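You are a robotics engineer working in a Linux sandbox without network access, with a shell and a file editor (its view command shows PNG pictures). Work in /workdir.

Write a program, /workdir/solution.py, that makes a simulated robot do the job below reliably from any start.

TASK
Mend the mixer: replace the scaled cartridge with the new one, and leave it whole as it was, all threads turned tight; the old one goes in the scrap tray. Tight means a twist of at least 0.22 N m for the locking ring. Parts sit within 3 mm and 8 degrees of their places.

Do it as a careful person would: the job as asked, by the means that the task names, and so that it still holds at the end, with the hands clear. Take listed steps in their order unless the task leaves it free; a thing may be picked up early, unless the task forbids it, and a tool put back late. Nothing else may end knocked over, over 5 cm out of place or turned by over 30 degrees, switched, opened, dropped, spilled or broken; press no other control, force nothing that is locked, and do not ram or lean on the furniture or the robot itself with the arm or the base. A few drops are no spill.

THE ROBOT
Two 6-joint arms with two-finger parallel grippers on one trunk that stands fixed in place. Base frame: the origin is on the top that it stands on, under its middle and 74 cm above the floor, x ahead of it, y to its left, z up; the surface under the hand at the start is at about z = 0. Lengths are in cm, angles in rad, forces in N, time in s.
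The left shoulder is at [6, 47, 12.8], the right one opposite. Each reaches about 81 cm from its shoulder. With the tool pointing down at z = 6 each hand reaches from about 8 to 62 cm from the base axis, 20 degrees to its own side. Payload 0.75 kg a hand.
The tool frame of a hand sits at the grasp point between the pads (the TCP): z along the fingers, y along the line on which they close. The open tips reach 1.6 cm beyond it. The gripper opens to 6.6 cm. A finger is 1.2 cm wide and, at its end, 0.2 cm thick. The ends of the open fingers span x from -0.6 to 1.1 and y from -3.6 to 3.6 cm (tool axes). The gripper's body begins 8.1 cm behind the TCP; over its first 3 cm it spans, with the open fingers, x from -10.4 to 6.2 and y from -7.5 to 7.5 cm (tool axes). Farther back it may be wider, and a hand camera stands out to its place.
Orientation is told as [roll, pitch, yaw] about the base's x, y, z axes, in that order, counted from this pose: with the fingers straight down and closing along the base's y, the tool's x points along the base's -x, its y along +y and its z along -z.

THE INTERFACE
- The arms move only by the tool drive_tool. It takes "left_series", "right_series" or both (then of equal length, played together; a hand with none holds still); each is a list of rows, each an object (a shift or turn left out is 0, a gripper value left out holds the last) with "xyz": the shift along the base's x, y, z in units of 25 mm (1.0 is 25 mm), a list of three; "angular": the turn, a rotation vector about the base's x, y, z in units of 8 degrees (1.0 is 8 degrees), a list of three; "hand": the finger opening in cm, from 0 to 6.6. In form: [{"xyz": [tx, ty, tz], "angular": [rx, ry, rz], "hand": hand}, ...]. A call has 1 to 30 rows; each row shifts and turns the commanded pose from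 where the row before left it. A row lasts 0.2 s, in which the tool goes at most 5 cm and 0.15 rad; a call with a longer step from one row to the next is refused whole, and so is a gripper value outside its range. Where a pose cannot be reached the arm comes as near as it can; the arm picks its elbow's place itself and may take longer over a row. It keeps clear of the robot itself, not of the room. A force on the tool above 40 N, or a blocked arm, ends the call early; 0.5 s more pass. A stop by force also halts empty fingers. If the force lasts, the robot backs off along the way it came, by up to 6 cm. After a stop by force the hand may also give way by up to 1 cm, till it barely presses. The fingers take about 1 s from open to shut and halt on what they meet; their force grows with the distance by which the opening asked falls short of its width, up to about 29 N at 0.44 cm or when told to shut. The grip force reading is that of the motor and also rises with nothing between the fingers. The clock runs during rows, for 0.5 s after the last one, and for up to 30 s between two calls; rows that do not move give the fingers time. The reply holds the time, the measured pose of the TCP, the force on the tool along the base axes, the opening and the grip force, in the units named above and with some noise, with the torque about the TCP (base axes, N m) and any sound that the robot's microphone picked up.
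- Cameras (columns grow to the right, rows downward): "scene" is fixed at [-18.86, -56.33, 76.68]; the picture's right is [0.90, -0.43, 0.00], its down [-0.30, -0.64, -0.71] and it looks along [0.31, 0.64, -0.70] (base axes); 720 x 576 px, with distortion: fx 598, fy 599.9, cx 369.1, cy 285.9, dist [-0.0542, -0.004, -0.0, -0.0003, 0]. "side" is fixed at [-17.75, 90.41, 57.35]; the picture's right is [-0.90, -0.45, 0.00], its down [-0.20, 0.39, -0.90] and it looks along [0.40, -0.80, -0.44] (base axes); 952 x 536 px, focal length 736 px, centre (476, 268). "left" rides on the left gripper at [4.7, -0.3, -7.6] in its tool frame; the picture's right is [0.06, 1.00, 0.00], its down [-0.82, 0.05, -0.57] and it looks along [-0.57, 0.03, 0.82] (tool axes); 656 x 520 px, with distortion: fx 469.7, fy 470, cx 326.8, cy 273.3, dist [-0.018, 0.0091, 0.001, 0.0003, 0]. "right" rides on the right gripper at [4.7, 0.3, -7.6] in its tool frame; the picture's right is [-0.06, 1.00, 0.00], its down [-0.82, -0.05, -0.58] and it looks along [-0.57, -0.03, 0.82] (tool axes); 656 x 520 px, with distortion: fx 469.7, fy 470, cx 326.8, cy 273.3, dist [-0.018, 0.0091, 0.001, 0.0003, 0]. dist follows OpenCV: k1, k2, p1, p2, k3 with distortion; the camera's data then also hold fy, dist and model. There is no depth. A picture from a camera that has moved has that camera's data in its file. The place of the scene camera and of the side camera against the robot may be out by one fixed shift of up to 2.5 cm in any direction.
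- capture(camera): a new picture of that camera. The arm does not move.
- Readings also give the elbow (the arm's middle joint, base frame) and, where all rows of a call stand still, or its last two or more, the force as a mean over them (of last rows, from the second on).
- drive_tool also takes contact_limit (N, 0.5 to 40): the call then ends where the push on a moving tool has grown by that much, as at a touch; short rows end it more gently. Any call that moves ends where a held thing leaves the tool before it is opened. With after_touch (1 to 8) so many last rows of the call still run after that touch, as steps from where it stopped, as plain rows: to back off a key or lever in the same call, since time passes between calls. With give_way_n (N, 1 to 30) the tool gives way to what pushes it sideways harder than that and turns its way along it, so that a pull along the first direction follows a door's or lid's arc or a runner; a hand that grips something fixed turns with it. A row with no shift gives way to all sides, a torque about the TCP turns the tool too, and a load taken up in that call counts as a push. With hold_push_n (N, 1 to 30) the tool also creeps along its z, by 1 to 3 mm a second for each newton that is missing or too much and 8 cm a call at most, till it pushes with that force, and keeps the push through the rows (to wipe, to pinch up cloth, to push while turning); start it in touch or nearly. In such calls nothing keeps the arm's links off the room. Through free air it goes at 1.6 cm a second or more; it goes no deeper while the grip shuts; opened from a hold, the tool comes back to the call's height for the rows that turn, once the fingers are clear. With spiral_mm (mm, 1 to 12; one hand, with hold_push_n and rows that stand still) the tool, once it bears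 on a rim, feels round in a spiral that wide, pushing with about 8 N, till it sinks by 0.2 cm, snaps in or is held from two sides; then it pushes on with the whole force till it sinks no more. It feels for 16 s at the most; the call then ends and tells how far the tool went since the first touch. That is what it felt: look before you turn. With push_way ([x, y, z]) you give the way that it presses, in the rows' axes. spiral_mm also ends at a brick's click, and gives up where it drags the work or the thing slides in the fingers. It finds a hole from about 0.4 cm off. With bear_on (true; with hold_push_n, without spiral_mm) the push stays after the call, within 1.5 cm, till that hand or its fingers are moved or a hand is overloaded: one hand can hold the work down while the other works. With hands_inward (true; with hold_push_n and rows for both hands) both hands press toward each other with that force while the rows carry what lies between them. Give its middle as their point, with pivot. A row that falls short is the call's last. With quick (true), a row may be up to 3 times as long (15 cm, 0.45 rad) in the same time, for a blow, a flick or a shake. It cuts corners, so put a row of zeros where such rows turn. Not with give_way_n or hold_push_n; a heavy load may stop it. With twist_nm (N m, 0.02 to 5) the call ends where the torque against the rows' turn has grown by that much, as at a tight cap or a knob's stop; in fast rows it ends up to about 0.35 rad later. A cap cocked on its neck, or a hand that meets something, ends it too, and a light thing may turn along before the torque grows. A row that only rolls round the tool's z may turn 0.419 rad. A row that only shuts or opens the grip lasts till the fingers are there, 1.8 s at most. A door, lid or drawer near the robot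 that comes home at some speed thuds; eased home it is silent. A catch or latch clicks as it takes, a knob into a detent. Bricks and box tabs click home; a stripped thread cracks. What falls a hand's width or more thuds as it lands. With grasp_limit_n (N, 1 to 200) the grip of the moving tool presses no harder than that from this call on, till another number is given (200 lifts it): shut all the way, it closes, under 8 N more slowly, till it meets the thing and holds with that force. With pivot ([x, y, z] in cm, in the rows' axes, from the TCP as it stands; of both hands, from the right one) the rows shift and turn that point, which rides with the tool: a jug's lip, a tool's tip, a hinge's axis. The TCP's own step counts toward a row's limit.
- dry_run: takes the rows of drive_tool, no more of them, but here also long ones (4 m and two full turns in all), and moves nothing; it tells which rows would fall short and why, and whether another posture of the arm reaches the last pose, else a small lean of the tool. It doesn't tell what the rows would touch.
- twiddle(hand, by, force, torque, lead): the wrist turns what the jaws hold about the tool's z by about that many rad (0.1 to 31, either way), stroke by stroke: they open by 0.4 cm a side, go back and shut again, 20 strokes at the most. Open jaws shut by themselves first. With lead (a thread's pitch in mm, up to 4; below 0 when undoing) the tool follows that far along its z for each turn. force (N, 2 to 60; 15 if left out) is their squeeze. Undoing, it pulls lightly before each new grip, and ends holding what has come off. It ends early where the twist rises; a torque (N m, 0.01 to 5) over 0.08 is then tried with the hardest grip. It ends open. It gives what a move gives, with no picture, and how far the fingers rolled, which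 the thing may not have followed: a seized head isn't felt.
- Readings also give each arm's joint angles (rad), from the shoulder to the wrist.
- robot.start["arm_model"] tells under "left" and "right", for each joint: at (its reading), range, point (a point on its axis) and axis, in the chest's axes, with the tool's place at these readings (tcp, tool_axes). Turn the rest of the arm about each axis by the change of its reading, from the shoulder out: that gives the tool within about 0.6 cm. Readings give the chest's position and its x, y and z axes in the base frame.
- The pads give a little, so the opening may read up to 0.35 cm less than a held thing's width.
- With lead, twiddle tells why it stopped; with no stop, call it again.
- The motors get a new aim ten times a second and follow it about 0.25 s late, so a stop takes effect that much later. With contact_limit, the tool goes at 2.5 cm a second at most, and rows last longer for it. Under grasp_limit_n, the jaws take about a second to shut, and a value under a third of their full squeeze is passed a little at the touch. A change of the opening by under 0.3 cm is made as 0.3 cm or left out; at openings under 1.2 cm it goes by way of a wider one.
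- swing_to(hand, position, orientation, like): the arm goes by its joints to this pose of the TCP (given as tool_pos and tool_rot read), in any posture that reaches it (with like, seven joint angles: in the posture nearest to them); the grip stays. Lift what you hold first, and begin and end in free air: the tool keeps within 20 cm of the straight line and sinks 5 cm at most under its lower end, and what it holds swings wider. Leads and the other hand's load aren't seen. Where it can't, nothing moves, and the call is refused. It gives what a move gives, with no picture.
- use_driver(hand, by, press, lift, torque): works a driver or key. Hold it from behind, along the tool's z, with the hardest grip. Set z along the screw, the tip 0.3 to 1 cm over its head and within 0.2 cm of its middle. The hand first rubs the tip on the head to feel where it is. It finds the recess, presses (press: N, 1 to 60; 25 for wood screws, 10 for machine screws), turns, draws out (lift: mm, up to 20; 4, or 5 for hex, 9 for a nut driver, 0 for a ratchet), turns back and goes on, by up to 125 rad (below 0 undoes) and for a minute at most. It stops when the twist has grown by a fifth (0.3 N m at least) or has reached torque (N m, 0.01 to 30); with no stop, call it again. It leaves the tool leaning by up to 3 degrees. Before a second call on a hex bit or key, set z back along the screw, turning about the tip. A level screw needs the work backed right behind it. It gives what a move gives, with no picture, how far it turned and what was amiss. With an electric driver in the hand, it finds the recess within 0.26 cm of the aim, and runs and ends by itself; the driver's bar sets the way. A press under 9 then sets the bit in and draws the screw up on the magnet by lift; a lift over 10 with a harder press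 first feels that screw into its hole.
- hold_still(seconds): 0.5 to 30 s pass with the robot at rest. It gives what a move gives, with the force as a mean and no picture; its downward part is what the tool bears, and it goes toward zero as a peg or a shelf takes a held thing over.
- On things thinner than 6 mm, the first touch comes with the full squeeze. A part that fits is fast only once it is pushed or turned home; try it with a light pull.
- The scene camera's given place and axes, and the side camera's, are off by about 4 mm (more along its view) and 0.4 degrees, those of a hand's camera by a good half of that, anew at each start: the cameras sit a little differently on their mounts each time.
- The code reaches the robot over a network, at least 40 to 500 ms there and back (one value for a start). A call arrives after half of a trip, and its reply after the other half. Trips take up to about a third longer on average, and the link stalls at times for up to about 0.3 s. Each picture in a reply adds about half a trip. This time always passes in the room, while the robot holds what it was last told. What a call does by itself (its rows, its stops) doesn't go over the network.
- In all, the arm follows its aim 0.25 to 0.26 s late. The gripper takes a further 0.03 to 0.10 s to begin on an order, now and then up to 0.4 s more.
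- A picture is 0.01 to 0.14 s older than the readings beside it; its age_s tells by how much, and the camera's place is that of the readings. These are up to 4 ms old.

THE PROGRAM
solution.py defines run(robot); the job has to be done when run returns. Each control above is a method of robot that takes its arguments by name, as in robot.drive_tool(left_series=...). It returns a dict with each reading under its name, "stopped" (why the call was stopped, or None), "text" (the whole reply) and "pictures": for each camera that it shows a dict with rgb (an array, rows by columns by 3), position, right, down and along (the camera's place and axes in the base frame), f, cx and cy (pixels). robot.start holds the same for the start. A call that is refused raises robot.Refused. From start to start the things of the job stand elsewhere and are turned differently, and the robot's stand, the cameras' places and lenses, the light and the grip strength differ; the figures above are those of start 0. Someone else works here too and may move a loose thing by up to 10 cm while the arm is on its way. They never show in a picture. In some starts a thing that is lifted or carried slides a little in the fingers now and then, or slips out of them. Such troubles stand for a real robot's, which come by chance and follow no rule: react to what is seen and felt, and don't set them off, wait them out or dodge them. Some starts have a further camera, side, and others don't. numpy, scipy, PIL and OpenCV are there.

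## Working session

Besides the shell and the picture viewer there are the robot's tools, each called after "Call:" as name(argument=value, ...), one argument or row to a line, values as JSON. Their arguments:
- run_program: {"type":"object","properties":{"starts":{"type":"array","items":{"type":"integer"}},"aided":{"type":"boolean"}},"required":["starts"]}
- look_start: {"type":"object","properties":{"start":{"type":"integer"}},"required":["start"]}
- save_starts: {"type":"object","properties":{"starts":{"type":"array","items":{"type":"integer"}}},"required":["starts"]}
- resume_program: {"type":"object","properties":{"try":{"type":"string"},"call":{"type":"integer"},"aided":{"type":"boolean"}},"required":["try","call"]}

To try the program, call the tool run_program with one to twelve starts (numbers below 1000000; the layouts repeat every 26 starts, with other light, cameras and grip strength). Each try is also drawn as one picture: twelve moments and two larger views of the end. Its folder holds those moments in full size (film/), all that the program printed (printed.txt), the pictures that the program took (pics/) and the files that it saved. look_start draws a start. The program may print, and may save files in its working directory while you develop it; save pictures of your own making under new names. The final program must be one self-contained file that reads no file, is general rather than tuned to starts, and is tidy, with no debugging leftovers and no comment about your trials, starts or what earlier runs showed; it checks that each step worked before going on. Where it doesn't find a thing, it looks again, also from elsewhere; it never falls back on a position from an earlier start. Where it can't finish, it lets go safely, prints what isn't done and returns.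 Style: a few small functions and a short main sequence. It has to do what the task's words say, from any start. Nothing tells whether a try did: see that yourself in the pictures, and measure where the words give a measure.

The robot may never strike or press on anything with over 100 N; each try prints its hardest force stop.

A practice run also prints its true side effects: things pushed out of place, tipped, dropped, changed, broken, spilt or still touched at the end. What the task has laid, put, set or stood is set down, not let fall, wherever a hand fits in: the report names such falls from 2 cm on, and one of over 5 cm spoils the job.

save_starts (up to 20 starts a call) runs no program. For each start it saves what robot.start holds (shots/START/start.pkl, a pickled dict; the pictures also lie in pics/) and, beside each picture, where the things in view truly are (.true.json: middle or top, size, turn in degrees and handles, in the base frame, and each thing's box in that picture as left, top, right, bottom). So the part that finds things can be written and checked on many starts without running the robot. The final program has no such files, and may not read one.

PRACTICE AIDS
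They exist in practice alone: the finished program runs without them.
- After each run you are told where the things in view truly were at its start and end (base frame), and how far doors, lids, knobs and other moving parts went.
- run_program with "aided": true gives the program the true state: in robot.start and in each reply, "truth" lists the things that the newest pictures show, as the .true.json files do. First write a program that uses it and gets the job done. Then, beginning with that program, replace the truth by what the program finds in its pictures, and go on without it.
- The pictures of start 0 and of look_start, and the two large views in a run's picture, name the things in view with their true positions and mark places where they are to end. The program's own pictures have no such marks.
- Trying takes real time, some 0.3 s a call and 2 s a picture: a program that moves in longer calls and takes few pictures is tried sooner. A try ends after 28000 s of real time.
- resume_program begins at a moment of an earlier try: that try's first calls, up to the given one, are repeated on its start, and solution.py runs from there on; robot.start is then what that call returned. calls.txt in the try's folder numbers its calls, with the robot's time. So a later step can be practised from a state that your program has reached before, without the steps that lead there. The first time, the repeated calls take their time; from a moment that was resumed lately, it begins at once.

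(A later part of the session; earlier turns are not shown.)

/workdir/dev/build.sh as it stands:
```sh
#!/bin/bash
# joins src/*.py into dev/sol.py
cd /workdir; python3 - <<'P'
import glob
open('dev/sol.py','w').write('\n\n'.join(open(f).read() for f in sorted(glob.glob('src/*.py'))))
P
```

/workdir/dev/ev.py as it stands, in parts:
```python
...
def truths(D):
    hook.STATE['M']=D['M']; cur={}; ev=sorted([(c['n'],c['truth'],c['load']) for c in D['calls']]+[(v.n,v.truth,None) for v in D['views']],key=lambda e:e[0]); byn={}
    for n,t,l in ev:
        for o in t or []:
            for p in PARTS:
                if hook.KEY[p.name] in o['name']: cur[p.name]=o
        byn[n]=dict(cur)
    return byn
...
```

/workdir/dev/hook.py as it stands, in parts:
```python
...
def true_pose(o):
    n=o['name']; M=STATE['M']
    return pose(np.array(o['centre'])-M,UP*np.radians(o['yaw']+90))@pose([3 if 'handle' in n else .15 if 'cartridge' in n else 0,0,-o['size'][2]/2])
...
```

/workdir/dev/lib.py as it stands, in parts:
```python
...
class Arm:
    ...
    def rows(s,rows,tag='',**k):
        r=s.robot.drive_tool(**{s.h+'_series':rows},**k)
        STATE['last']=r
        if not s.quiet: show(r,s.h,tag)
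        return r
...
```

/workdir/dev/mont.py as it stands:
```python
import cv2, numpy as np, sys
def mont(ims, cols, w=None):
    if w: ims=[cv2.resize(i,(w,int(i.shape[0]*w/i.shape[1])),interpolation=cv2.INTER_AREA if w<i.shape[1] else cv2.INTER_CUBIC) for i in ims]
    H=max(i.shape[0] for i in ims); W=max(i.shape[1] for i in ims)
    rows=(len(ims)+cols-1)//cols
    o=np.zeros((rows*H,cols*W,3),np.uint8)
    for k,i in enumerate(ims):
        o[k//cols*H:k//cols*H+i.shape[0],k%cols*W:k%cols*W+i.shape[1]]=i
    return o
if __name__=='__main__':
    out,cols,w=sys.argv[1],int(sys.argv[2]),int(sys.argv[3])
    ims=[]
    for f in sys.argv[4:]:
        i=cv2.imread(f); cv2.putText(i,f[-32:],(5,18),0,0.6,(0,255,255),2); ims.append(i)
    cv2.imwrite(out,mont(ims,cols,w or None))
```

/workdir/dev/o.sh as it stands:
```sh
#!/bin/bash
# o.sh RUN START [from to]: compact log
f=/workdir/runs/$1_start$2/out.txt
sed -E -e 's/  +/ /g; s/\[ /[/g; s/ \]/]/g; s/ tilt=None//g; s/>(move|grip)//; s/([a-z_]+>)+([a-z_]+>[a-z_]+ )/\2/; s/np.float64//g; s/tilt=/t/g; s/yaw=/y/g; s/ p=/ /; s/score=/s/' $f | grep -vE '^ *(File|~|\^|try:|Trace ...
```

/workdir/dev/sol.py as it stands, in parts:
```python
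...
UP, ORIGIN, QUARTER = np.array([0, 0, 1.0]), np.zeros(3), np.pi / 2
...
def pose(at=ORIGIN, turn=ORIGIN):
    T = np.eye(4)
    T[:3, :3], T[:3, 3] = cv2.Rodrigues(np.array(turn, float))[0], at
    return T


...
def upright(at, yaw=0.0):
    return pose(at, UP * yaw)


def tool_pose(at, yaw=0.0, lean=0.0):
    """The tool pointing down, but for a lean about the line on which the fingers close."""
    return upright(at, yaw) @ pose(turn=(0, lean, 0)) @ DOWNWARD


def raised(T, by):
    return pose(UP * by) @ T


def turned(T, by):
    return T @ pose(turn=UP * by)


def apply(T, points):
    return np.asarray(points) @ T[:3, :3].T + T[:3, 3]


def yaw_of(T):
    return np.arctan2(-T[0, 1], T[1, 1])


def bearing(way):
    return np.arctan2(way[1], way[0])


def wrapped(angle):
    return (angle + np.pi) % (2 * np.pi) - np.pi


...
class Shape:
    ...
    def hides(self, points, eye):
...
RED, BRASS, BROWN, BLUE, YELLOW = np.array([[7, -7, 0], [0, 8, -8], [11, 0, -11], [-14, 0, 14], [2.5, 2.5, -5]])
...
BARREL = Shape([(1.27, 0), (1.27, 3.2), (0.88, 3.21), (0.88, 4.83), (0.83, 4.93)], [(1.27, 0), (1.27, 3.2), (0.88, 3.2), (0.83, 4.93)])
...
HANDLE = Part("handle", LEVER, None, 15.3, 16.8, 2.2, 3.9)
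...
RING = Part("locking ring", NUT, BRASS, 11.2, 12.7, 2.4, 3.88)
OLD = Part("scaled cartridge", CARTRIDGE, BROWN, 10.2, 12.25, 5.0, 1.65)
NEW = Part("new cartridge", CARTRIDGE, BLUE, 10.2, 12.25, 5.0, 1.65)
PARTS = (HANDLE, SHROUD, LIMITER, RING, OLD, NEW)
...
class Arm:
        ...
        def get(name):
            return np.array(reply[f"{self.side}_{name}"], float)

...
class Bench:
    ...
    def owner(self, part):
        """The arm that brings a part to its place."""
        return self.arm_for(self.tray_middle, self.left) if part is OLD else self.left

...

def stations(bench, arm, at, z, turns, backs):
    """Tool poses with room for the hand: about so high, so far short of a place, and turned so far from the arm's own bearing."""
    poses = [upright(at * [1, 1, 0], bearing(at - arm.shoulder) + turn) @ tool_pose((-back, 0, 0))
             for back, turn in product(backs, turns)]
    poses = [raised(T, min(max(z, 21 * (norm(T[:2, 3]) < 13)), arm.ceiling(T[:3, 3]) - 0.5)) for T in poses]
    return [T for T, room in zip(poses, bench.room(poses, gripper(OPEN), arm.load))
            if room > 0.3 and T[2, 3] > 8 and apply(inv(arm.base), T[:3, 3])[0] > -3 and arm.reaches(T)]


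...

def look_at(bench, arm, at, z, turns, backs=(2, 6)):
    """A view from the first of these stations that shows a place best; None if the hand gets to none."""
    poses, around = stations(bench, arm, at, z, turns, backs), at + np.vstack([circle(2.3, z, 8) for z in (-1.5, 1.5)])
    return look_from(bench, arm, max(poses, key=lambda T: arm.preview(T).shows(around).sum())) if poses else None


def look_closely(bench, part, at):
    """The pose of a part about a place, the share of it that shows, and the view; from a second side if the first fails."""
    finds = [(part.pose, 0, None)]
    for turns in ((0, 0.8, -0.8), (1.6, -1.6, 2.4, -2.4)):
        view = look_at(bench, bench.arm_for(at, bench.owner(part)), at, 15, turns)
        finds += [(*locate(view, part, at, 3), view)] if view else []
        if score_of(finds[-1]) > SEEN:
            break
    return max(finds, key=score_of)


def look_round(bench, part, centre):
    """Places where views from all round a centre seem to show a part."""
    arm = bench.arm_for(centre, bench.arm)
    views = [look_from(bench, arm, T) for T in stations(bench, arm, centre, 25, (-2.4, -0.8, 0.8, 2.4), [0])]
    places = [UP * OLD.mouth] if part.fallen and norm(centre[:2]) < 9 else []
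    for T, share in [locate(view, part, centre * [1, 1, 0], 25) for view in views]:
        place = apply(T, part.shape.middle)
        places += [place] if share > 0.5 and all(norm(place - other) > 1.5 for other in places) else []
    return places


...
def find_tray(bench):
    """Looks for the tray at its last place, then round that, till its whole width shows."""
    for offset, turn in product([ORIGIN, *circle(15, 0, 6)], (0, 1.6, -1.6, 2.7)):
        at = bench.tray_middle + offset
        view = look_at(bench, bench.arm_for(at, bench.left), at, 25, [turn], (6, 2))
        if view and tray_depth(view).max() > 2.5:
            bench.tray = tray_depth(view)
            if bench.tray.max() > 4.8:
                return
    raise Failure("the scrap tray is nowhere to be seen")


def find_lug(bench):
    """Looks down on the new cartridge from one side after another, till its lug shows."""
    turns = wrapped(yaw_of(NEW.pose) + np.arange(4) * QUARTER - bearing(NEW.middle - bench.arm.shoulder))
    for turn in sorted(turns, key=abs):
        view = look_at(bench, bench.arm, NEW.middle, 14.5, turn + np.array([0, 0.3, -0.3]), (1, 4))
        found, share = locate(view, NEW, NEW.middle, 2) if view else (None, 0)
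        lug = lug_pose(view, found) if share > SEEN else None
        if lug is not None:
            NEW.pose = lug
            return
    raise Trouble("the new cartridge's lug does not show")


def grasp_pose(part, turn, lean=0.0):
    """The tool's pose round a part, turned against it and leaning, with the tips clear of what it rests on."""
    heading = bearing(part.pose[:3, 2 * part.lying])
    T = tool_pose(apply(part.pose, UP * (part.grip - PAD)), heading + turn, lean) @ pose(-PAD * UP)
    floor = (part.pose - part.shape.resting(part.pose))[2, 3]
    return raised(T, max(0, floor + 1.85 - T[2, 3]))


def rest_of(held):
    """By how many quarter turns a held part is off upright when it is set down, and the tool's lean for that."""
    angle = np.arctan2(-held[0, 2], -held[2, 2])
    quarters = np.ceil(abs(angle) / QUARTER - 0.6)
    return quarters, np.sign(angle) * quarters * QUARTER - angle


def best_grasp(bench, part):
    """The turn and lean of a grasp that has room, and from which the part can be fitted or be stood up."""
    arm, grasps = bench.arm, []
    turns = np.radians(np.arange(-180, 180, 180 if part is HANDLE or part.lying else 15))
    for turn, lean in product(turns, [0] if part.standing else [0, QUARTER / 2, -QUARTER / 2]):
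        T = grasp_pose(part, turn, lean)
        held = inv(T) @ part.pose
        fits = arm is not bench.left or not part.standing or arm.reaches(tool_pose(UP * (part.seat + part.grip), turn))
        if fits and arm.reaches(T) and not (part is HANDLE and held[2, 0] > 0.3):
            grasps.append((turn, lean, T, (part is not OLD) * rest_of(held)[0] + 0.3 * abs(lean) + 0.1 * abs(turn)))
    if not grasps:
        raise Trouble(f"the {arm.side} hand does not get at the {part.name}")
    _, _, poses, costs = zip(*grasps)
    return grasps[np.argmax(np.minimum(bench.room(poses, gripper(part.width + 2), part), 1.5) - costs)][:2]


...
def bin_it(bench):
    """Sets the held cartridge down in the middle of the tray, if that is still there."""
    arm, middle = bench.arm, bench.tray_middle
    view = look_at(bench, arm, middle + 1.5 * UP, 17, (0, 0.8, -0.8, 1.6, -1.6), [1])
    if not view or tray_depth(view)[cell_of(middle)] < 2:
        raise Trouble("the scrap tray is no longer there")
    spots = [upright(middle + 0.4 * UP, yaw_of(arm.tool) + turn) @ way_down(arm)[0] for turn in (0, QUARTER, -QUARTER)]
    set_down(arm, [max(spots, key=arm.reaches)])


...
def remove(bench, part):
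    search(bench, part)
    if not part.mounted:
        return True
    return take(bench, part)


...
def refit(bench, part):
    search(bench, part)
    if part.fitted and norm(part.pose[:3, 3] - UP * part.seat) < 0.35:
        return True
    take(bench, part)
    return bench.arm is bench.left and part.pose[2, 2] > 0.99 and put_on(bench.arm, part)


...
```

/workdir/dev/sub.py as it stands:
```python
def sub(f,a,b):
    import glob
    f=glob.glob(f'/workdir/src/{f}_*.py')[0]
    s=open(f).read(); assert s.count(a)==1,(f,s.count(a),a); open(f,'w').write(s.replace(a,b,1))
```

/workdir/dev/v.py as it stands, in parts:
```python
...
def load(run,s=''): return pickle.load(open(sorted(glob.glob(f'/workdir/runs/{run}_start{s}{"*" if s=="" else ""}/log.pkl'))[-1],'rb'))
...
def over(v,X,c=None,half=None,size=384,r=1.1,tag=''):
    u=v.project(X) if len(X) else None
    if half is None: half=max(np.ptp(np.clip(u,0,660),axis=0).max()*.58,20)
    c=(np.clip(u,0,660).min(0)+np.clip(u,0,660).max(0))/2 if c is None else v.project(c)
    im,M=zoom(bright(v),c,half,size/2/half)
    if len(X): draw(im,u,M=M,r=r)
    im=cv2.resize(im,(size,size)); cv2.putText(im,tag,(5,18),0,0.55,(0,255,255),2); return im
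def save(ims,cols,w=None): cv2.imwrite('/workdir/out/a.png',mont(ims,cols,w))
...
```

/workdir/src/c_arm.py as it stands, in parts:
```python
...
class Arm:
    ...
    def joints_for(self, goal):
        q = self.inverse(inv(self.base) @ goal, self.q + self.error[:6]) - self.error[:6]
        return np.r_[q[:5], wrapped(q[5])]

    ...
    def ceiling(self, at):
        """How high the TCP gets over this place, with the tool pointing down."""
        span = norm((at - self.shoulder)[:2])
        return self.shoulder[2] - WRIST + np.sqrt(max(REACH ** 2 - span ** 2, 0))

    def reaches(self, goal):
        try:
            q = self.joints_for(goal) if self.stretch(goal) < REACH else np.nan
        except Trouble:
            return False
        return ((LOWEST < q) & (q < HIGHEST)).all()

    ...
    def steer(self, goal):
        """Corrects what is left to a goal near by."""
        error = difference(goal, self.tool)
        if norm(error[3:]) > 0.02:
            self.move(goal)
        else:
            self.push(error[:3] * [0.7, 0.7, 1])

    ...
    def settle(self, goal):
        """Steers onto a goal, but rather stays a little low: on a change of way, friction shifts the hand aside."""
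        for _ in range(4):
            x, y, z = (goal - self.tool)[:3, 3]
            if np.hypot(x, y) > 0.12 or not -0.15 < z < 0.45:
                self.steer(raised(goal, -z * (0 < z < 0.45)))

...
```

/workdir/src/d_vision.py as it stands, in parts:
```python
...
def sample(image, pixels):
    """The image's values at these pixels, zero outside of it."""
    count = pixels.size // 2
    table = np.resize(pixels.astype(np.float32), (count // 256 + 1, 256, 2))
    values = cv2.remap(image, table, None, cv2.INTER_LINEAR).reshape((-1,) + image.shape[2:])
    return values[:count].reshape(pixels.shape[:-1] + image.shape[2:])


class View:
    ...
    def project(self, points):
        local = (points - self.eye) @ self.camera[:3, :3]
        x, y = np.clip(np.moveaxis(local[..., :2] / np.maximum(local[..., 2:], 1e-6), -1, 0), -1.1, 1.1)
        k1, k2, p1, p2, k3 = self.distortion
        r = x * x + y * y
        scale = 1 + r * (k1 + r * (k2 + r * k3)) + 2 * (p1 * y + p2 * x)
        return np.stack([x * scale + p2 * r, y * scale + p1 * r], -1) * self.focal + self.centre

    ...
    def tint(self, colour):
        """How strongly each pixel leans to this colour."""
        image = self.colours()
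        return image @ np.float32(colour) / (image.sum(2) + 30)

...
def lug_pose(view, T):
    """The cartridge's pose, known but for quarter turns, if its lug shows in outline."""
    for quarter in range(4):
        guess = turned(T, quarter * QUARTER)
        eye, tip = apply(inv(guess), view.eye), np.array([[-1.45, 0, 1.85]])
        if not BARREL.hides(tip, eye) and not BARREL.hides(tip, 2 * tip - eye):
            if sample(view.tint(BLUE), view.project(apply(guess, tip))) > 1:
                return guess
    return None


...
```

```bash
cd /workdir; W=260 dev/o.sh 024 15 67 67 | cut -c200-; W=200 dev/o.sh 024 15 74 167 | grep -v "VIEW [0-9]* look_[a-z>_]* $" | sed 's/ F=.*//; s/look_from>travel//' | awk '/locate/{ if ($NF ~ /s0\.[0-3]/) next} {print}' | head -70
```

```text
nded pose is now the measured one'} T: handle [1.1 26.45 0.05

#75 l 161  [-0.12 -0.22 24.93] t[-1.4 -0.8] y-120
#77 l 165  [0.03 0.1 24.88] t[0.8 -1.1] y-27
#79 l 169  [-0.06 0.68 25.27] t[1.3 0.7] y64
 locate handle v29 [0.82 -0.6 15.22] y1.8 t[-18.9 -3.7] up=0.9 s0.59
 locate handle v30 [-0.37 -25.02 0.06] y7.9 t[0. -0.1] up=1.0 s0.67
 locate handle v31 [13.69 3.18 2.24] y-4.4 t[-0.1 0.] up=-1.0 s0.65
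 locate handle v32 [0.99 25.63 2.42] y-3.3 t[-0. -0.2] up=-1.0 s0.65
#81 l 205  [-0.84 1.57 20.78] t[-2. -0.2] y-73
#83 l 215  [-1.78 -0.32 21.] t[1.8 -0.6] y18
#85 l 224  [-0.25 0.66 20.82] t[-1.7 0.5] y-72
 locate handle v35 [0.18 0.62 15.54] y5.4 t[-10.2 4.1] up=1.0 s0.50
#87 l 232  [-1.36 -0.93 21.22] t[1.4 -0.6] y18
 locate handle v36 [-0.54 0.63 15.71] y-3.5 t[-4.7 -8.2] up=1.0 s0.48
#89 l 241 park>travel [-0.4 16.55 30.39] t[-1.6 0.] y-91
#90 r 244  [0.07 -26.99 15.37] t[0. 0.3] y75
 locate handle v37 [-0.11 -27.41 2.3] y-169.7 t[-0. -0.] up=-1.0 s0.48
#92 r 252  [1.47 -26.08 14.49] t[0.1 -0.7] y166
 locate handle v38 [-0.18 -27.36 -0.01] y2.5 t[0. 0.] up=1.0 s0.50
#94 r 262 park>travel [0.33 -40.36 29.81] t[-0.5 -0.1] y94
#95 l 267  [7.46 3.83 21.58] t[1.3 -1.2] y-8
 locate handle v39 [13.36 2.93 0.06] y171.1 t[-0.1 0.] up=1.0 s0.54
#97 l 273  [11.79 2.22 20.36] t[0.4 1.1] y39
 locate handle v40 [13.65 3.11 0.] y-175.1 t[-0.1 -0.1] up=1.0 s0.55
#99 l 285  [10.57 13.83 24.34] t[-2.2 1.] y-130
#100 l 287  [10.15 17.28 25.36] t[-1.6 1.5] y-177
#102 l 294  [9.99 17.5 25.12] t[0.7 -2.3] y5
 locate handle v41 [1.17 26.49 -0.03] y179.0 t[-0. -0.1] up=1.0 s0.91
 locate handle v42 [16.65 23.6 0.03] y70.8 t[-0.1 0.] up=1.0 s0.50
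#104 l 331  [-6.05 17.56 25.4] t[-0. 1.7] y-178
#105 l 334  [-9.92 17.59 25.33] t[1.3 1.6] y135
#107 l 338  [-10.36 17.55 24.95] t[-1.9 -0.3] y-136
#109 l 342  [-10.04 17.24 24.97] t[0.5 -1.8] y-43
#111 l 346  [-10.09 17.69 24.7] t[1.7 1.1] y49
 locate handle v43 [-18.27 32.28 -0.] y22.1 t[0. 0.] up=1.0 s0.56
 locate handle v44 [-4.08 6.23 5.05] y-0.1 t[0. -0.] up=-1.0 s0.55
 locate handle v45 [1.11 26.48 0.] y179.1 t[0.1 0.] up=1.0 s0.86
 locate handle v46 [1.13 26.4 0.01] y178.9 t[0. -0.] up=1.0 s0.85
#113 l 382  [-4.71 8.05 21.24] t[-2.1 -0.8] y-77
 locate handle v47 [-4.06 6.05 5.04] y0.8 t[0. 0.] up=-1.0 s0.45
#115 l 389  [-5.85 5.79 20.69] t[1.5 0.] y14
#117 l 401  [-8.6 -10.41 23.78] t[-1.6 2.3] y-154
#118 l 404  [-9.81 -17.36 19.1] t[0.1 2.] y134
#120 l 408  [-10.44 -17.27 17.83] t[-1.7 0.8] y-136
#122 l 412  [-10.12 -17.14 18.71] t[0.3 -1.2] y-44
#124 l 416  [-9.97 -17.03 20.3] t[1.7 -0.4] y48
 locate handle v49 [0.35 -8. -0.06] y-8.1 t[-0.1 0.] up=1.0 s0.56
 locate handle v50 [-0.53 -27.1 2.33] y-178.2 t[-0. 0.] up=-1.0 s0.61
 locate handle v51 [-0.22 -27.15 2.31] y-180.0 t[-0. 0.] up=-1.0 s0.62
 locate handle v52 [-5.15 -6.92 2.71] y-179.8 t[0. -0.1] up=1.0 s0.53
#126 l 452  [-0.62 -6.12 20.58] t[-2.4 -0.7] y-75
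#128 l 460  [-1.32 -8.19 21.2] t[1.9 -0.5] y16
 locate handle v54 [-2.81 -8.65 -0.03] y-172.5 t[0. 0.] up=1.0 s0.49
#130 l 470 park>travel [-0.62 16.45 30.53] t[-2. -0.6] y-92
#131 r 473  [-0.63 -28.87 15.94] t[0.4 1.3] y73
 locate handle v55 [-0.37 -26.16 -0.04] y9.5 t[-0. 0.] up=1.0 s0.53
#133 r 482  [1.2 -27.88 14.51] t[-0.2 -0.7] y165
 locate handle v56 [-0.14 -27.26 0.] y2.5 t[0. 0.] up=1.0 s0.51
#135 r 490 park>travel [0.38 -40.56 29.83] t[-0.4 -0.1] y93
#136 l 493  [-5.4 -4.77 21.38] t[0.3 -0.5] y-84
#138 l 502  [-7.12 -7.11 20.72] t[1.7 -0.2] y9
 locate handle v58 [-4.66 -5.2 5.06] y107.1 t[-0. 0.] up=-1.0 s0.45
#140 l 512 park>travel [-0.51 16.45 30.5] t[-2.1 0.] y-91
#141 r 518  [10.37 -17.38 25.14] t[0.2 0.3] y-73
#143 r 522  [9.9 -16.77 25.03] t[-0.3 -0.2] y18
#145 r 526  [10.09 -16.71 24.5] t[0.2 -0.4] y111
#147 r 530  [10.03 -17.02 24.66] t[-0.3 -0.3] y-157
 locate handle v59 [-6.22 -28.51 0.01] y-159.3 t[0. 0.] up=1.0 s0.80
 locate handle v60 [6.98 3.68 -0.02] y91.1 t[-0. -0.] up=1.0 s0.53
 locate handle v61 [0.13 -8.36 0.] y-169.4 t[0.1 -0.] up=1.0 s0.60
 locate handle v62 [-9.54 -29.56 2.22] y-87.8 t[0. 0.1] up=-1.0 s0.64
```

View /workdir/runs/024_start15/film.png

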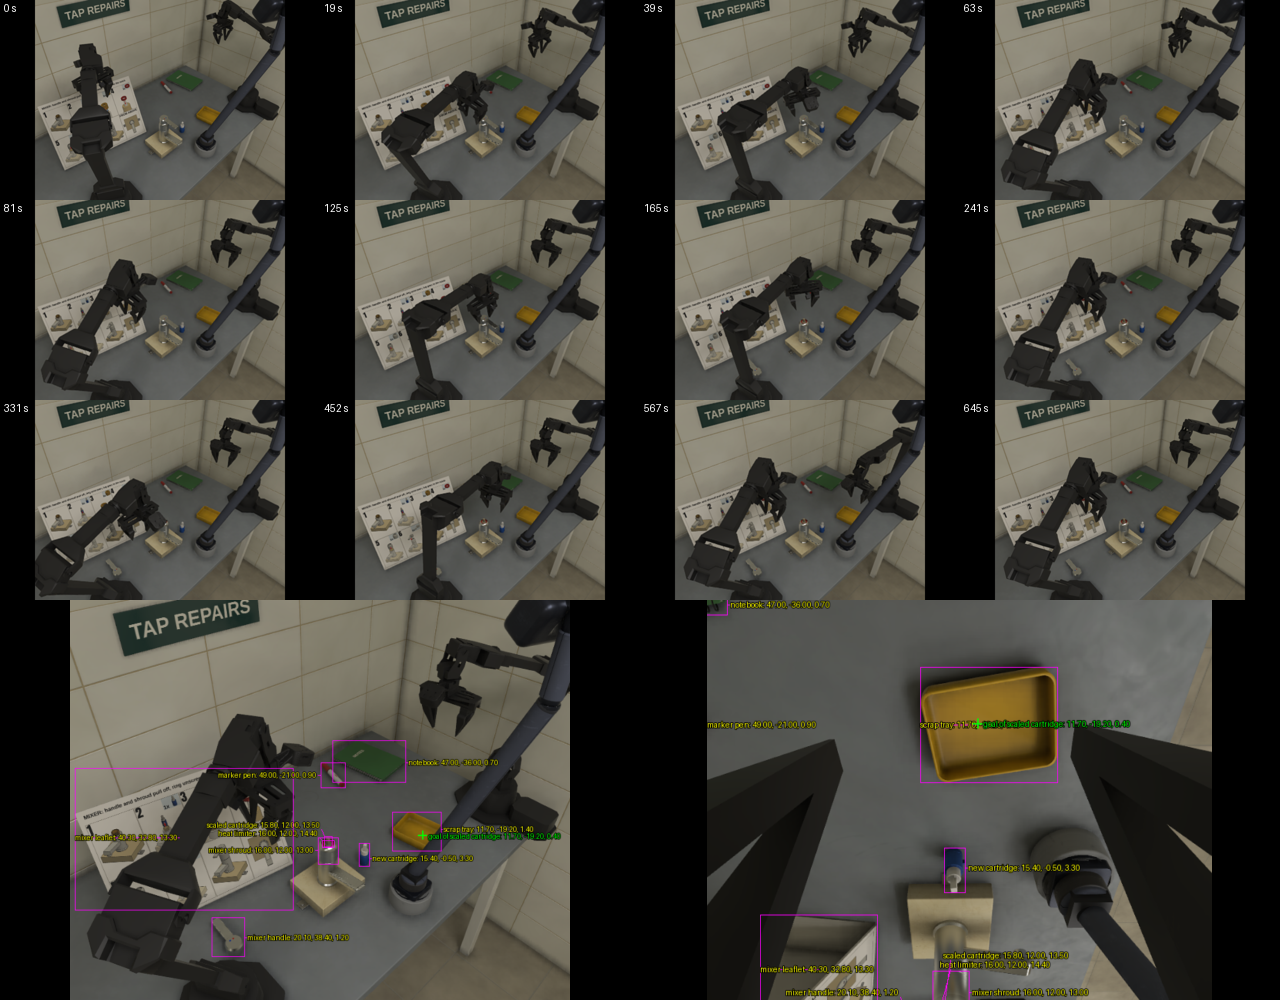

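```bash
cd /workdir; python3 - <<'P'
import sys; sys.path.insert(0,'dev')
from v import *
S=pickle.load(open('shots/15/start.pkl','rb')); print(S['arm_model']['left']['range'])
D=load('024',15); a=D['L']; a.load=None
a.q=a.aim=D['calls'][40]['q'] if 0 else [c for c in D['calls'] if c['side']=='left'][-1]['q']
for z in (2,6,12,20):
  for lean in (0,.2,.4,.6,.8):
    ok=[]
    for span in range(6,26,2):
        at=a.shoulder*[1,1,0]+span*np.array([.6,-.8,0])+UP*z
        T=tool_pose(at,bearing(at-a.shoulder),lean)
        ok.append(span if a.reaches(T) else '-')
    print(z,lean,*ok, a.joints_for(T))
P
W=210 dev/o.sh 024 18 340 640 | grep -v "push\|>roll\|>lift\|>steer\|VIEW" | head -50
```

```text
[[-3.05433, 3.05433], [-1.81514, 1.22173], [0.0, 0.0], [0.03491, 3.10669], [-3.05433, 3.05433], [-1.8326, 2.19911], [-3.05433, 3.05433]]
2 0 - - - - - - - - 22 24 [ 0.93 -0.1   2.46 -0.    0.81 -0.  ]
2 0.2 - - - - - - 18 20 22 24 [ 0.93  0.03  2.32 -0.    1.02 -0.  ]
2 0.4 - - - - - 16 18 20 22 24 [ 0.93  0.16  2.19 -0.    1.22 -0.  ]
2 0.6 - - - 12 14 16 18 20 22 24 [ 0.93  0.29  2.07 -0.    1.41 -0.  ]
2 0.8 - - 10 12 14 16 18 20 22 24 [ 0.93  0.43  1.96 -0.    1.59 -0.  ]
6 0 - - - - - - - 20 22 24 [ 0.93 -0.21  2.39 -0.    0.98 -0.  ]
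6 0.2 - - - - - 16 18 20 22 24 [ 0.93 -0.07  2.27 -0.    1.17 -0.  ]
6 0.4 - - - - 14 16 18 20 22 24 [ 0.93  0.07  2.15 -0.    1.36 -0.  ]
6 0.6 - - 10 12 14 16 18 20 22 24 [ 0.93  0.2   2.04 -0.    1.53 -0.  ]
6 0.8 - 8 10 12 14 16 18 20 22 24 [ 0.93  0.34  1.93 -0.    1.7  -0.  ]
12 0 - - - - 14 16 18 20 22 24 [ 0.93 -0.32  2.27 -0.    1.22 -0.  ]
12 0.2 - - 10 12 14 16 18 20 22 24 [ 0.93 -0.18  2.15 -0.    1.4  -0.  ]
12 0.4 - 8 10 12 14 16 18 20 22 24 [ 0.93 -0.04  2.05 -0.    1.56 -0.  ]
12 0.6 6 8 10 12 14 16 18 20 22 24 [ 0.93  0.09  1.95 -0.    1.73 -0.  ]
12 0.8 6 8 10 12 14 16 18 20 22 24 [ 0.93  0.22  1.87 -0.    1.88 -0.  ]
20 0 6 8 10 12 14 16 18 20 22 24 [ 0.93 -0.38  2.05 -0.    1.5  -0.  ]
20 0.2 6 8 10 12 14 16 18 20 22 24 [ 0.93 -0.25  1.95 -0.    1.67 -0.  ]
20 0.4 6 8 10 12 14 16 18 20 22 24 [ 0.93 -0.12  1.85 -0.    1.84 -0.  ]
20 0.6 6 8 10 12 14 16 18 20 22 24 [ 0.93  0.    1.78 -0.    1.99 -0.  ]
20 0.8 - - 10 12 14 16 18 20 - - [ 0.93  0.12  1.72 -0.    2.13 -0.  ]
#346 l 517 reach_for>close_on [-10.89 -3.73 4.61] t[0.1 0.8] y71 F=[0.3 5. 1.3] Tz=0.07 w=2.35 T: new [-11.09 -3.75 0.] y88 t0
#347 l 518 reach_for>close_on [-10.86 -3.73 4.61] t[-0. 0.7] y71 F=[-0.3 0.6 0.4] Tz=0.1 w=3.65 
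#348 l 519 reach_for>close_on [-10.75 -3.46 5.41] t[0.3 2.1] y71 F=[0.3 0.7 -4.7] Tz=-0.1 w=3.65 
#351 l 522 reach_for>close_on [-10.84 -4.01 5.18] t[0.1 -0.4] y71 F=[-0.4 -6.9 1.3] Tz=-0.05 w=1.65 T: new [-10.99 -3.85 0.] y88 t0
#352 l 522 refit>take [-10.84 -3.53 8.31] t[0.1 0.8] y71 F=[1.2 -1.2 -5.6] Tz=-0.06 w=1.65 foot=[-10.75 -3.25 3.14] T: new [-10.99 -3.35 3.1] y88 t1
#353 l 529 put_on>travel [-1.58 -0.13 22.2] t[0.1 -0.8] y-86 F=[-0.2 -9.6 2.2] Tz=0.17 w=1.65 foot=[-1.56 -0.42 17.04] T: new [-1.75 -0.34 17.] y-69 t1
#354 l 530 put_on>travel [-0.34 0.25 20.2] t[0.3 -0.9] y-104 F=[-0.4 -0.3 2.3] Tz=0.13 w=1.65 foot=[-0.36 -0.05 15.03] T: new [-0.49 0.05 14.9] y-88 t2
 refine v56 [-0.49 -0.1 14.87] y1.9 t[-0.3 1.8] up=1.0 s0.78
 refine v57 [-0.38 0.06 12.52] y3.8 t[0.4 -0.5] up=1.0 s0.78
 refine v58 [0.07 -0.75 14.29] y9.2 t[-0. 1.8] up=1.0 s0.79
#418 l 584 put_on>let_go [-0.22 0.18 15.8] t[0.3 0.4] y-104 F=[-0.7 1.5 2.7] Tz=-0.08 w=3.62 T: new [0.21 -0.15 10.8] y-88 t6
#419 l 585 put_on>let_go [-0.16 0.4 18.73] t[-0.2 1.8] y-104 F=[-0.8 -1. -4.3] Tz=0.06 w=3.65 
#420 l 587 look_from>travel [-0.55 1.54 20.91] t[-0. 0.1] y-74 F=[1.4 -0.3 -3.8] Tz=-0.11 w=6.61 
 locate rtridge v59 [0.08 -0.09 10.9] y3.3 t[2.9 -1.5] up=1.0 s0.90
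 best_grasp ((0.0), 0)
#422 l 592 reach_for>travel [-0.02 0.08 20.69] t[0.5 -0.7] y3 F=[-1.7 6.8 -3.2] Tz=-0.11 w=3.6 
 refine v60 [0.06 -0.06 10.88] y-1.0 t[2.8 -2.4] up=1.0 s0.91
 refine v61 [0.12 0.01 10.85] y-0.2 t[2.6 -3.] up=1.0 s0.89
#433 l 601 reach_for>close_on [0.3 -0.09 15.81] t[0.1 0.1] y-1 F=[0.1 0.2 6.3] Tz=-0.02 w=2.06 T: new [0.01 -0.15 10.8] y-88 t5
#434 l 602 reach_for>close_on [0.29 -0.13 15.76] t[0.1 -0.] y-1 F=[0. -0.8 2.8] Tz=0.01 w=3.65 T: new [0.01 -0.25 10.8] y-88 t5
#435 l 603 reach_for>close_on [0.18 0.15 16.55] t[-0.3 1.3] y-1 F=[-0.9 1.2 -3.8] Tz=0.05 w=3.65 
#437 l 605 reach_for>close_on [0.31 -0.37 16.66] t[-0. -0.2] y-0 F=[-0.4 -1.5 1.8] Tz=0.08 w=1.68 T: new [0.01 -0.25 10.8] y-88 t6
#441 l 608 put_on>travel [0.06 -0.21 19.9] t[2.3 -3.6] y-0 F=[3.5 -7.5 2.] Tz=-0.06 w=1.65 foot=[0.11 -0.18 14.07] T: new [-0.09 -0.25 14.] y-87 t2
 refine v62 [0.12 -0.27 13.77] y2.8 t[-1.6 0.2] up=1.0 s0.83
 refine v63 [0.42 -0.33 14.2] y6.1 t[-3.7 4.5] up=1.0 s0.83
 refine v64 [0.35 -0.31 14.26] y8.5 t[-2.5 3.2] up=1.0 s0.85
 refine v65 [0.43 -0.42 14.11] y9.0 t[-0.5 4.2] up=1.0 s0.86
 refine v66 [0.24 -0.24 14.27] y8.8 t[0.6 2.8] up=1.0 s0.88
 refine v67 [0.31 -0.27 14.26] y7.2 t[1.4 3.] up=1.0 s0.83
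Once more, as the new cartridge does not go home.
#606 l 750 set_down>travel [11.78 -8.44 12.6] t[2.4 -3.5] y-45 F=[-0.3 -0.3 2.5] Tz=0.07 w=1.68 foot=[11.92 -8.41 6.55] T: new [11.51 -8.32 6.9] y-128 t2
#622 l 763 set_down>let_go [12.01 -7.44 5.75] t[2. -1.4] y-45 F=[0.9 -2.4 1.] Tz=-0.07 w=3.65 T: new [11.81 -7.12 0.] y-127 t0
#623 l 764 set_down>let_go [11.71 -6.73 8.37] t[1.4 0.2] y-45 F=[-0.8 -0.8 -3.3] Tz=-0.01 w=3.65 
#624 l 766 look_from>travel [11.19 -5.82 21.1] t[-0.2 0.1] y-62 F=[0.4 -1.5 -3.8] Tz=0.1 w=6.55 
 locate rtridge v68 [11.82 -7.13 -0.06] y45.6 t[0. 0.1] up=1.0 s0.91
#626 l 770 look_from>travel [11.33 -5.89 21.39] t[0.3 -0.4] y-45 F=[-1.6 2.4 -3.4] Tz=-0.13 w=6.55 
 locate rtridge v69 [11.78 -7.17 -0.03] y60.2 t[0. 0.2] up=1.0 s0.92
 lug -119.79094827247101
 best_grasp ((0.0), 0)
#628 l 776 reach_for>travel [11.96 -7.41 10.24] t[0.7 -1.6] y-119 F=[0. -1.8 3.3] Tz=0.12 w=3.65 
 refine v70 [11.85 -7.16 -0.02] y-125.5 t[-0.1 0.3] up=1.0 s0.87
 refine v71 [11.85 -7.19 -0.02] y-126.0 t[-0.1 0.6] up=1.0 s0.88
```

```bash
cd /workdir; W=210 dev/o.sh 024 18 328 346 | grep -v "push\|>roll\|>lift\|>steer\|VIEW"; W=210 dev/o.sh 024 18 398 418 | grep -v "VIEW"; python3 - <<'P'
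import sys; sys.path.insert(0,'dev')
from v import *
D=load('024',18); ims=[]
for f in D['fits']:
    v=D['views'][f['view']]
    if 'find_lug' in v.tag or f['view'] in (54,55,56):
        T=f['T']; X=np.vstack([apply(turned(T,k*QUARTER),[[-1.45,0,1.85]]) for k in range(4)])
        ims.append(over(v,X,c=apply(T,UP*2),half=55,size=400,tag=f"{f['view']} {v.tag[-25:]}",r=1.5))
save(ims,4)
P
```

```text
#328 l 494 look_from>travel [-11.86 -2.82 21.57] t[-0. -0.9] y-45 F=[0.3 -1.2 4.2] Tz=-0.1 w=6.55 
 locate rtridge v52 [-10.85 -3.77 -0.01] y-4.0 t[-0.1 0.] up=1.0 s0.93
#330 l 499 look_from>travel [-11.26 -2.89 20.93] t[0.1 -0.] y-77 F=[-1. -1.1 2.7] Tz=0.14 w=6.55 
 locate rtridge v53 [-10.85 -3.75 0.01] y77.0 t[-0.3 0.1] up=1.0 s0.85
 lug 166.99772801289518
 best_grasp ((-1.8325957145940461), 0)
#332 l 506 reach_for>travel [-10.61 -4.05 9.12] t[0.1 -0.3] y61 F=[0. -0.1 2.7] Tz=-0.09 w=3.65 
 refine v54 [-10.74 -3.88 -0.05] y172.6 t[-0.4 -0.2] up=1.0 s0.82
 refine v55 [-10.75 -3.84 0.01] y175.8 t[-0.2 -0.3] up=1.0 s0.82
#346 l 517 reach_for>close_on [-10.89 -3.73 4.61] t[0.1 0.8] y71 F=[0.3 5. 1.3] Tz=0.07 w=2.35 T: new [-11.09 -3.75 0.] y88 t0
#398 l 567 steer>push [0.2 0.33 18.79] t[0.3 0.] y-104 F=[3.4 -8.4 1.4] Tz=-0.03 w=1.62 foot=[0.15 -0.08 13.19] T: new [0. 0.05 13.6] y-89 t3
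#399 l 568 steer>push [0.21 0.22 18.45] t[0.5 -0.4] y-104 F=[2.4 -5.8 2.] Tz=-0.01 w=1.65 foot=[0.18 -0.24 12.85] T: new [0. 0.05 13.2] y-89 t4
#400 l 569 settle>steer [0.16 0.45 18.41] t[0.3 0.3] y-104 F=[0.6 2.3 -0.2] Tz=-0.12 w=1.65 foot=[0.1 0.06 12.81] T: new [0. 0.25 13.2] y-89 t3
#401 l 569 steer>push [0.15 0.33 18.18] t[0.3 0.3] y-104 F=[1.5 0.8 2.1] Tz=-0.12 w=1.65 foot=[0.1 -0.06 12.58] T: new [-0.1 0.15 13.] y-89 t3
#402 l 570 lower>push [0.13 0.22 18.08] t[0.3 0.2] y-104 F=[1.4 -0.2 2.7] Tz=-0.13 w=1.65 foot=[0.08 -0.18 12.48] T: new [-0.1 0.05 12.9] y-89 t3
#403 l 571 lower>push [0.14 0.22 17.83] t[0.3 0.2] y-104 F=[1.4 -0.9 2.1] Tz=-0.1 w=1.65 foot=[0.09 -0.18 12.23] T: new [-0.1 0.05 12.6] y-89 t3
#404 l 572 lower>push [0.12 0.26 17.63] t[0.3 0.2] y-104 F=[1. -1.4 2.8] Tz=-0.03 w=1.65 foot=[0.06 -0.14 12.03] T: new [-0.1 0.05 12.4] y-89 t3
#405 l 573 lower>push [0.12 0.27 17.47] t[0.3 0.2] y-104 F=[1.6 -0.2 3.7] Tz=-0.1 w=1.65 foot=[0.07 -0.12 11.87] T: new [-0.1 0.05 12.2] y-89 t3
#406 l 574 lower>push [0.18 0.29 17.38] t[0.6 0.2] y-104 F=[1.1 -0.2 7.2] Tz=-0.05 w=1.65 foot=[0.15 -0.11 11.78] T: new [0. 0.05 12.1] y-89 t3
#407 l 574 lower>push [0.19 0.32 17.04] t[0.5 0.3] y-104 F=[0.9 0. 2.7] Tz=-0.07 w=1.65 foot=[0.16 -0.06 11.43] T: new [0. 0.15 11.8] y-89 t3
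#408 l 575 lower>push [0.18 0.31 16.8] t[0.4 0.3] y-104 F=[1.1 0.7 2.5] Tz=-0.14 w=1.65 foot=[0.15 -0.07 11.2] T: new [0.01 0.15 11.6] y-88 t3
#409 l 576 lower>push [0.19 0.3 16.68] t[0.5 0.3] y-104 F=[1.4 0. 3.5] Tz=-0.12 w=1.62 foot=[0.15 -0.08 11.08] T: new [0.01 0.15 11.4] y-88 t3
#410 l 577 lower>push [0.19 0.31 16.51] t[0.5 0.3] y-104 F=[1.2 0.4 3.8] Tz=-0.08 w=1.65 foot=[0.15 -0.08 10.9] T: new [0.01 0.15 11.3] y-88 t3
#411 l 578 lower>push [0.19 0.33 16.19] t[0.5 0.2] y-104 F=[1.5 -0.5 4.5] Tz=-0.12 w=1.65 foot=[0.16 -0.07 10.59] T: new [0.01 0.15 11.] y-88 t3
#412 l 578 lower>push [0.18 0.3 16.17] t[0.5 0.1] y-104 F=[0.6 0.5 5.4] Tz=-0.07 w=1.62 foot=[0.15 -0.1 10.57] 
#413 l 579 lower>push [0.17 0.19 16.11] t[0.4 -0.1] y-104 F=[0.9 -0.3 6.2] Tz=-0.1 w=1.65 foot=[0.13 -0.24 10.51] T: new [-0.1 0.05 10.9] y-89 t1
#414 l 580 lower>push [0.09 0.05 15.98] t[0.5 -0.6] y-104 F=[0.7 -2.8 8.6] Tz=-0.08 w=1.65 foot=[0.06 -0.43 10.38] T: new [-0.1 -0.05 10.8] y-89 t3
#415 l 581 lower>push [0.09 -0.02 15.97] t[0.5 -0.8] y-104 F=[1.2 -4.5 13.5] Tz=-0.07 w=1.65 foot=[0.07 -0.52 10.38] T: new [-0.1 -0.15 10.8] y-89 t4
#416 l 582 relieve>push [0.09 -0.03 15.97] t[0.5 -0.8] y-104 F=[0.8 -1.8 8.1] Tz=-0.13 w=1.65 foot=[0.07 -0.53 10.38] 
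#417 l 583 relieve>push [0.08 -0.03 15.98] t[0.5 -0.7] y-104 F=[0.6 1.5 2.5] Tz=-0.08 w=1.65 foot=[0.06 -0.51 10.39] 
#418 l 584 put_on>let_go [-0.22 0.18 15.8] t[0.3 0.4] y-104 F=[-0.7 1.5 2.7] Tz=-0.08 w=3.62 T: new [0.21 -0.15 10.8] y-88 t6
```

View /workdir/out/a.png

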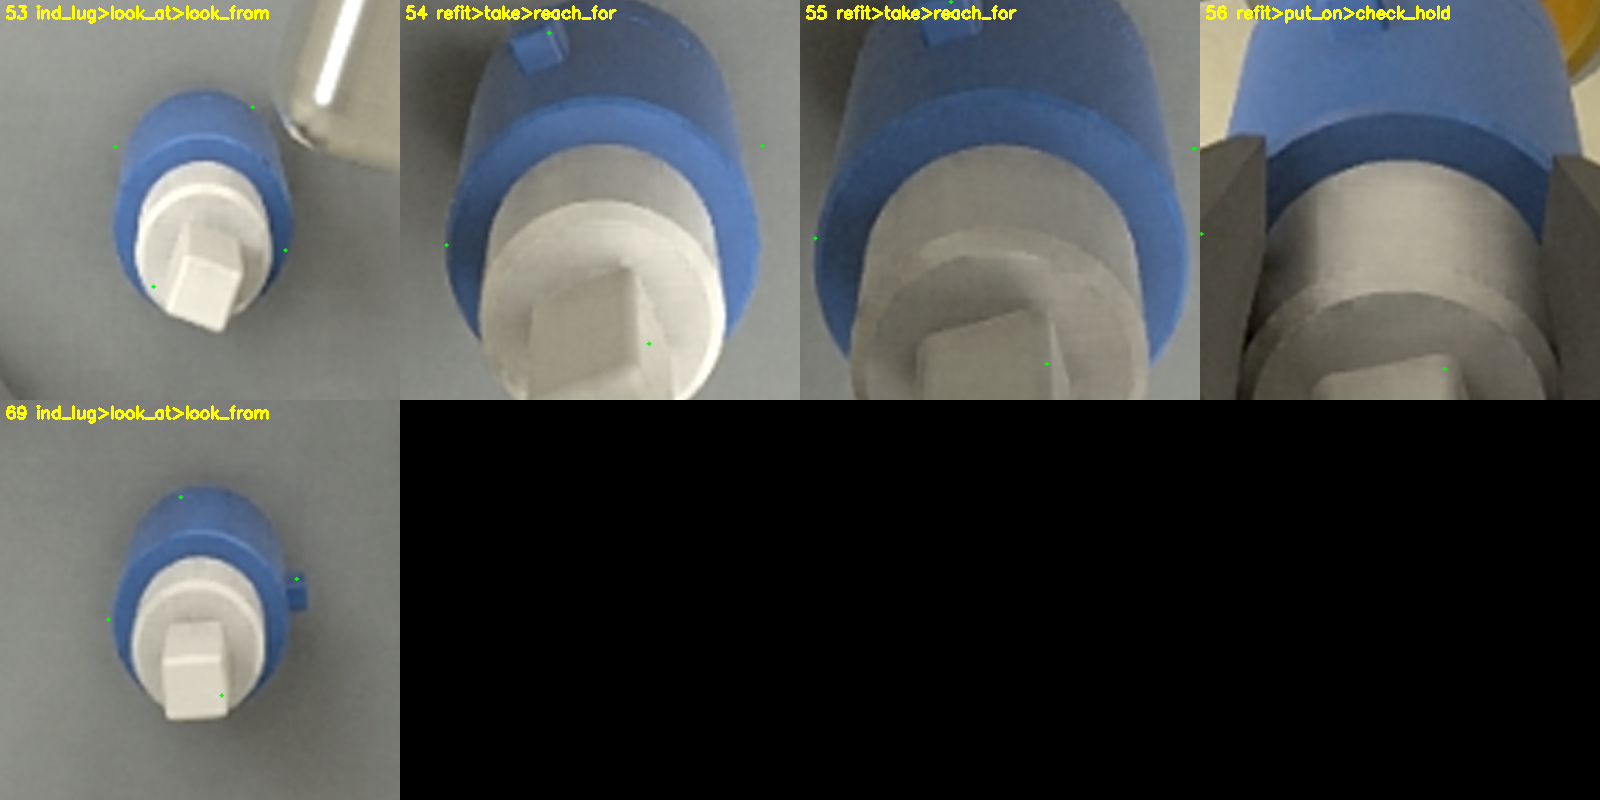

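```bash
cd /workdir; python3 - <<'P'
import sys; sys.path.insert(0,'dev')
from sub import sub
sub('d','''        eye, tip = apply(inv(guess), view.eye), np.array([[-1.45, 0, 1.85]])
        if not BARREL.hides(tip, eye) and not BARREL.hides(tip, 2 * tip - eye):
            if sample(view.tint(BLUE), view.project(apply(guess, tip))) > 1:
                return guess''','''        eye, tip = apply(inv(guess), view.eye), np.array([(-1.46, y, z) for y in np.linspace(-0.3, 0.3, 7) for z in (1.7, 2)])
        root = tip + [0.16, 0, 0]
        clear = ~BARREL.hides(root, eye) & ~BARREL.hides(root, 2 * root - eye)
        if (clear & (sample(view.tint(BLUE), view.project(apply(guess, tip))) > 1.2)).sum() > 2:
            return guess''')
sub('b','''BROWN, 10.2, 12.25, 5.0, 1.65)''','''BROWN, 10.2, 12.25, 5.15, 1.65)''')
sub('b','''BLUE, 10.2, 12.25, 5.0, 1.65)''','''BLUE, 10.2, 12.25, 5.15, 1.65)''')
sub('c','''not -0.15 < z < 0.45:
                self.steer(raised(goal, -z * (0 < z < 0.45)))''','''not -0.15 < z < 0.3:
                self.steer(raised(goal, -z * (0 < z < 0.3)))''')
sub('f','''def stations(bench, arm, at, z, turns, backs):
    """Tool poses with room for the hand: about so high, so far short of a place, and turned so far from the arm's own bearing."""
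    poses = [upright(at * [1, 1, 0], bearing(at - arm.shoulder) + turn) @ tool_pose((-back, 0, 0))
             for back, turn in product(backs, turns)]
    poses = [raised(T, min(max(z, 21 * (norm(T[:2, 3]) < 13)), arm.ceiling(T[:3, 3]) - 0.5)) for T in poses]
''','''def stations(bench, arm, at, turns, offsets):
    """Tool poses with room for the hand: turned so far from the arm's own bearing, so far short of a place, and about so high."""
    poses = [upright(at * [1, 1, 0], bearing(at - arm.shoulder) + turn) @ tool_pose((-back, 0, z))
             for (back, z), turn in product(offsets, turns)]
    for T in poses:
        T[2, 3] = min(max(T[2, 3], 21 * (norm(T[:2, 3]) < 13)), arm.ceiling(T[:3, 3]) - 0.5)
''')
sub('f','''def look_at(bench, arm, at, z, turns, backs=(2, 6)):''','''def look_at(bench, arm, at, turns, offsets=((2, 15), (6, 15), (6, 22), (12, 25))):''')
sub('f','''stations(bench, arm, at, z, turns, backs), at +''','''stations(bench, arm, at, turns, offsets), at +''')
sub('f','''bench.owner(part)), at, 15, turns)''','''bench.owner(part)), at, turns)''')
sub('f','''stations(bench, arm, centre, 25, (-2.4, -0.8, 0.8, 2.4), [0])]''','''stations(bench, arm, centre, (-2.4, -0.8, 0.8, 2.4), [(0, 25)])]''')
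sub('f','''at, 25, [turn], (6, 2))''','''at, [turn], [(6, 25), (2, 25)])''')
sub('f','''NEW.middle, 14.5, turn + np.array([0, 0.3, -0.3]), (1, 4))''','''NEW.middle, turn + np.array([0, 0.3, -0.3]), [(1, 14.5), (4, 14.5), (4, 22)])''')
sub('f','''middle + 1.5 * UP, 17, (0, 0.8, -0.8, 1.6, -1.6), [1])''','''middle + 1.5 * UP, (0, 0.8, -0.8, 1.6, -1.6), [(1, 17)])''')
sub('f','''    for turn, lean in product(turns, [0] if part.standing else [0, QUARTER / 2, -QUARTER / 2]):
        T = grasp_pose(part, turn, lean)
        held = inv(T) @ part.pose
        fits = arm is not bench.left or not part.standing or arm.reaches(tool_pose(UP * (part.seat + part.grip), turn))
        if fits and arm.reaches(T) and not (part is HANDLE and held[2, 0] > 0.3):
            grasps.append((turn, lean, T, (part is not OLD) * rest_of(held)[0] + 0.3 * abs(lean) + 0.1 * abs(turn)))
''','''    for turn, lean in product(turns, np.radians([0] if part.mounted else [0, 25, -25, 45, -45])):
        T = grasp_pose(part, turn, lean)
        held = inv(T) @ part.pose
        fits = held[2, 2] < -0.9 and not lean and bench.left.reaches(tool_pose(UP * (part.seat + part.grip), turn))
        quarters, last_lean = rest_of(held)
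        cost = 1.3 * (not fits) + (part is not OLD) * quarters + 0.3 * abs(lean) + 0.3 * abs(last_lean) + 0.1 * abs(turn)
        if arm.reaches(T) and not (part is HANDLE and quarters and held[2, 0] > 0.3):
            grasps.append((turn, lean, T, cost))
''')
sub('g','''bench.arm is bench.left and part.pose[2, 2] > 0.99 and put_on''','''bench.arm is bench.left and bench.arm.held[2, 2] < -0.99 and put_on''')
P
dev/build.sh
cat > dev/inject.py <<'P'
"""practice only: lets parts fall at chosen moments"""
import sys, numpy as np, hook, sol
class Dropper:
    def __init__(s,robot,plan,seed):
        s.r=robot; s.plan=list(plan); s.rng=np.random.default_rng(seed); s.count={}; s.start=robot.start; s.Refused=robot.Refused
    def __getattr__(s,k): return getattr(s.r,k)
    def drive_tool(s,**k):
        side='left' if 'left_series' in k else 'right'; key=side+'_series'; arm=hook.STATE.get(side); rows=k[key]
        names=[]; f=sys._getframe(1)
        while f: names.append(f.f_code.co_name); f=f.f_back
        if arm and arm.load:
            for p in s.plan:
                part,where,n=p
                if part in arm.load.name and all(w in names for w in where.split('+')):
                    s.count[p]=s.count.get(p,0)+1
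                    if s.count[p]>=n:
                        s.plan.remove(p); i=s.rng.integers(len(rows)); rows=[dict(r) for r in rows[:i+3]]; rows[i]['hand']=arm.load.width+0.8
                        print('DROP',p,'row',i,'of',len(k[key]))
                        s.r.drive_tool(**{key:rows}); r=s.r.drive_tool(**{key:[{'hand':0}]})
                        try: r=s.r.swing_to(hand=side,position=r[side+'_tool_pos'],orientation=r[side+'_tool_rot'])
                        except s.Refused: pass
                        r['stopped']='stopped in row 1 (practice drop): the held thing left the tool'; return r
        return s.r.drive_tool(**k)
def go(robot,count=2,salt=0,parts=('handle','shroud','limiter','locking','scaled','new')):
    seed=int(abs(sum(robot.start['left_tool_pos'])+sum(robot.start['right_tool_pos']))*100)+salt
    rng=np.random.default_rng(seed); plan=[]
    for part in rng.choice(parts,count,replace=count>len(parts)):
        options=[('take+lift',rng.integers(2,4)),('set_down+travel',1),('set_down+travel',1),('put_on+travel',1),('put_on+travel',1),('put_on+descend',rng.integers(1,4))]
        options=options[:3] if part=='scaled' else options[3:] if part=='new' else options
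        w,n=options[rng.integers(len(options))]; plan.append((str(part),w,int(n)))
    hook.go(Dropper(robot,plan,seed),lambda r:(print('NOTE plan',plan),sol.run(r)))
P
cat > solution.py <<'P'
import sys; sys.path.insert(0,'/workdir/dev')
import inject
def run(robot): inject.go(robot, 2, 0)
P
cd dev; python3 - <<'P'
from v import *
import hook,ev
for run,ss in (('023',(0,5,7,13)),('024',(1,18,11,16,2))):
  for s in ss:
    D=load(run,s); tr=ev.truths(D)
    for f in D['fits']:
        v=D['views'][f['view']]
        if 'find_lug' in v.tag:
            L=lug_pose(v,f['T']); T=hook.true_pose(tr[v.n]['new cartridge'])
            print(run,s,v.i,None if L is None else round(np.degrees(wrapped(yaw_of(L)-yaw_of(T)))),end=' | ')
P
```

```text
023 0 49 None | 023 0 50 7 | 023 5 49 -1 | 023 7 55 None | 023 7 56 3 | 023 13 50 None | 023 13 51 0 | 024 1 52 None | 024 1 53 -2 | 024 18 53 None | 024 18 69 7 | 024 11 52 None | 024 11 53 0 | 024 16 53 None | 024 2 55 None | 024 2 56 -5 | 
```

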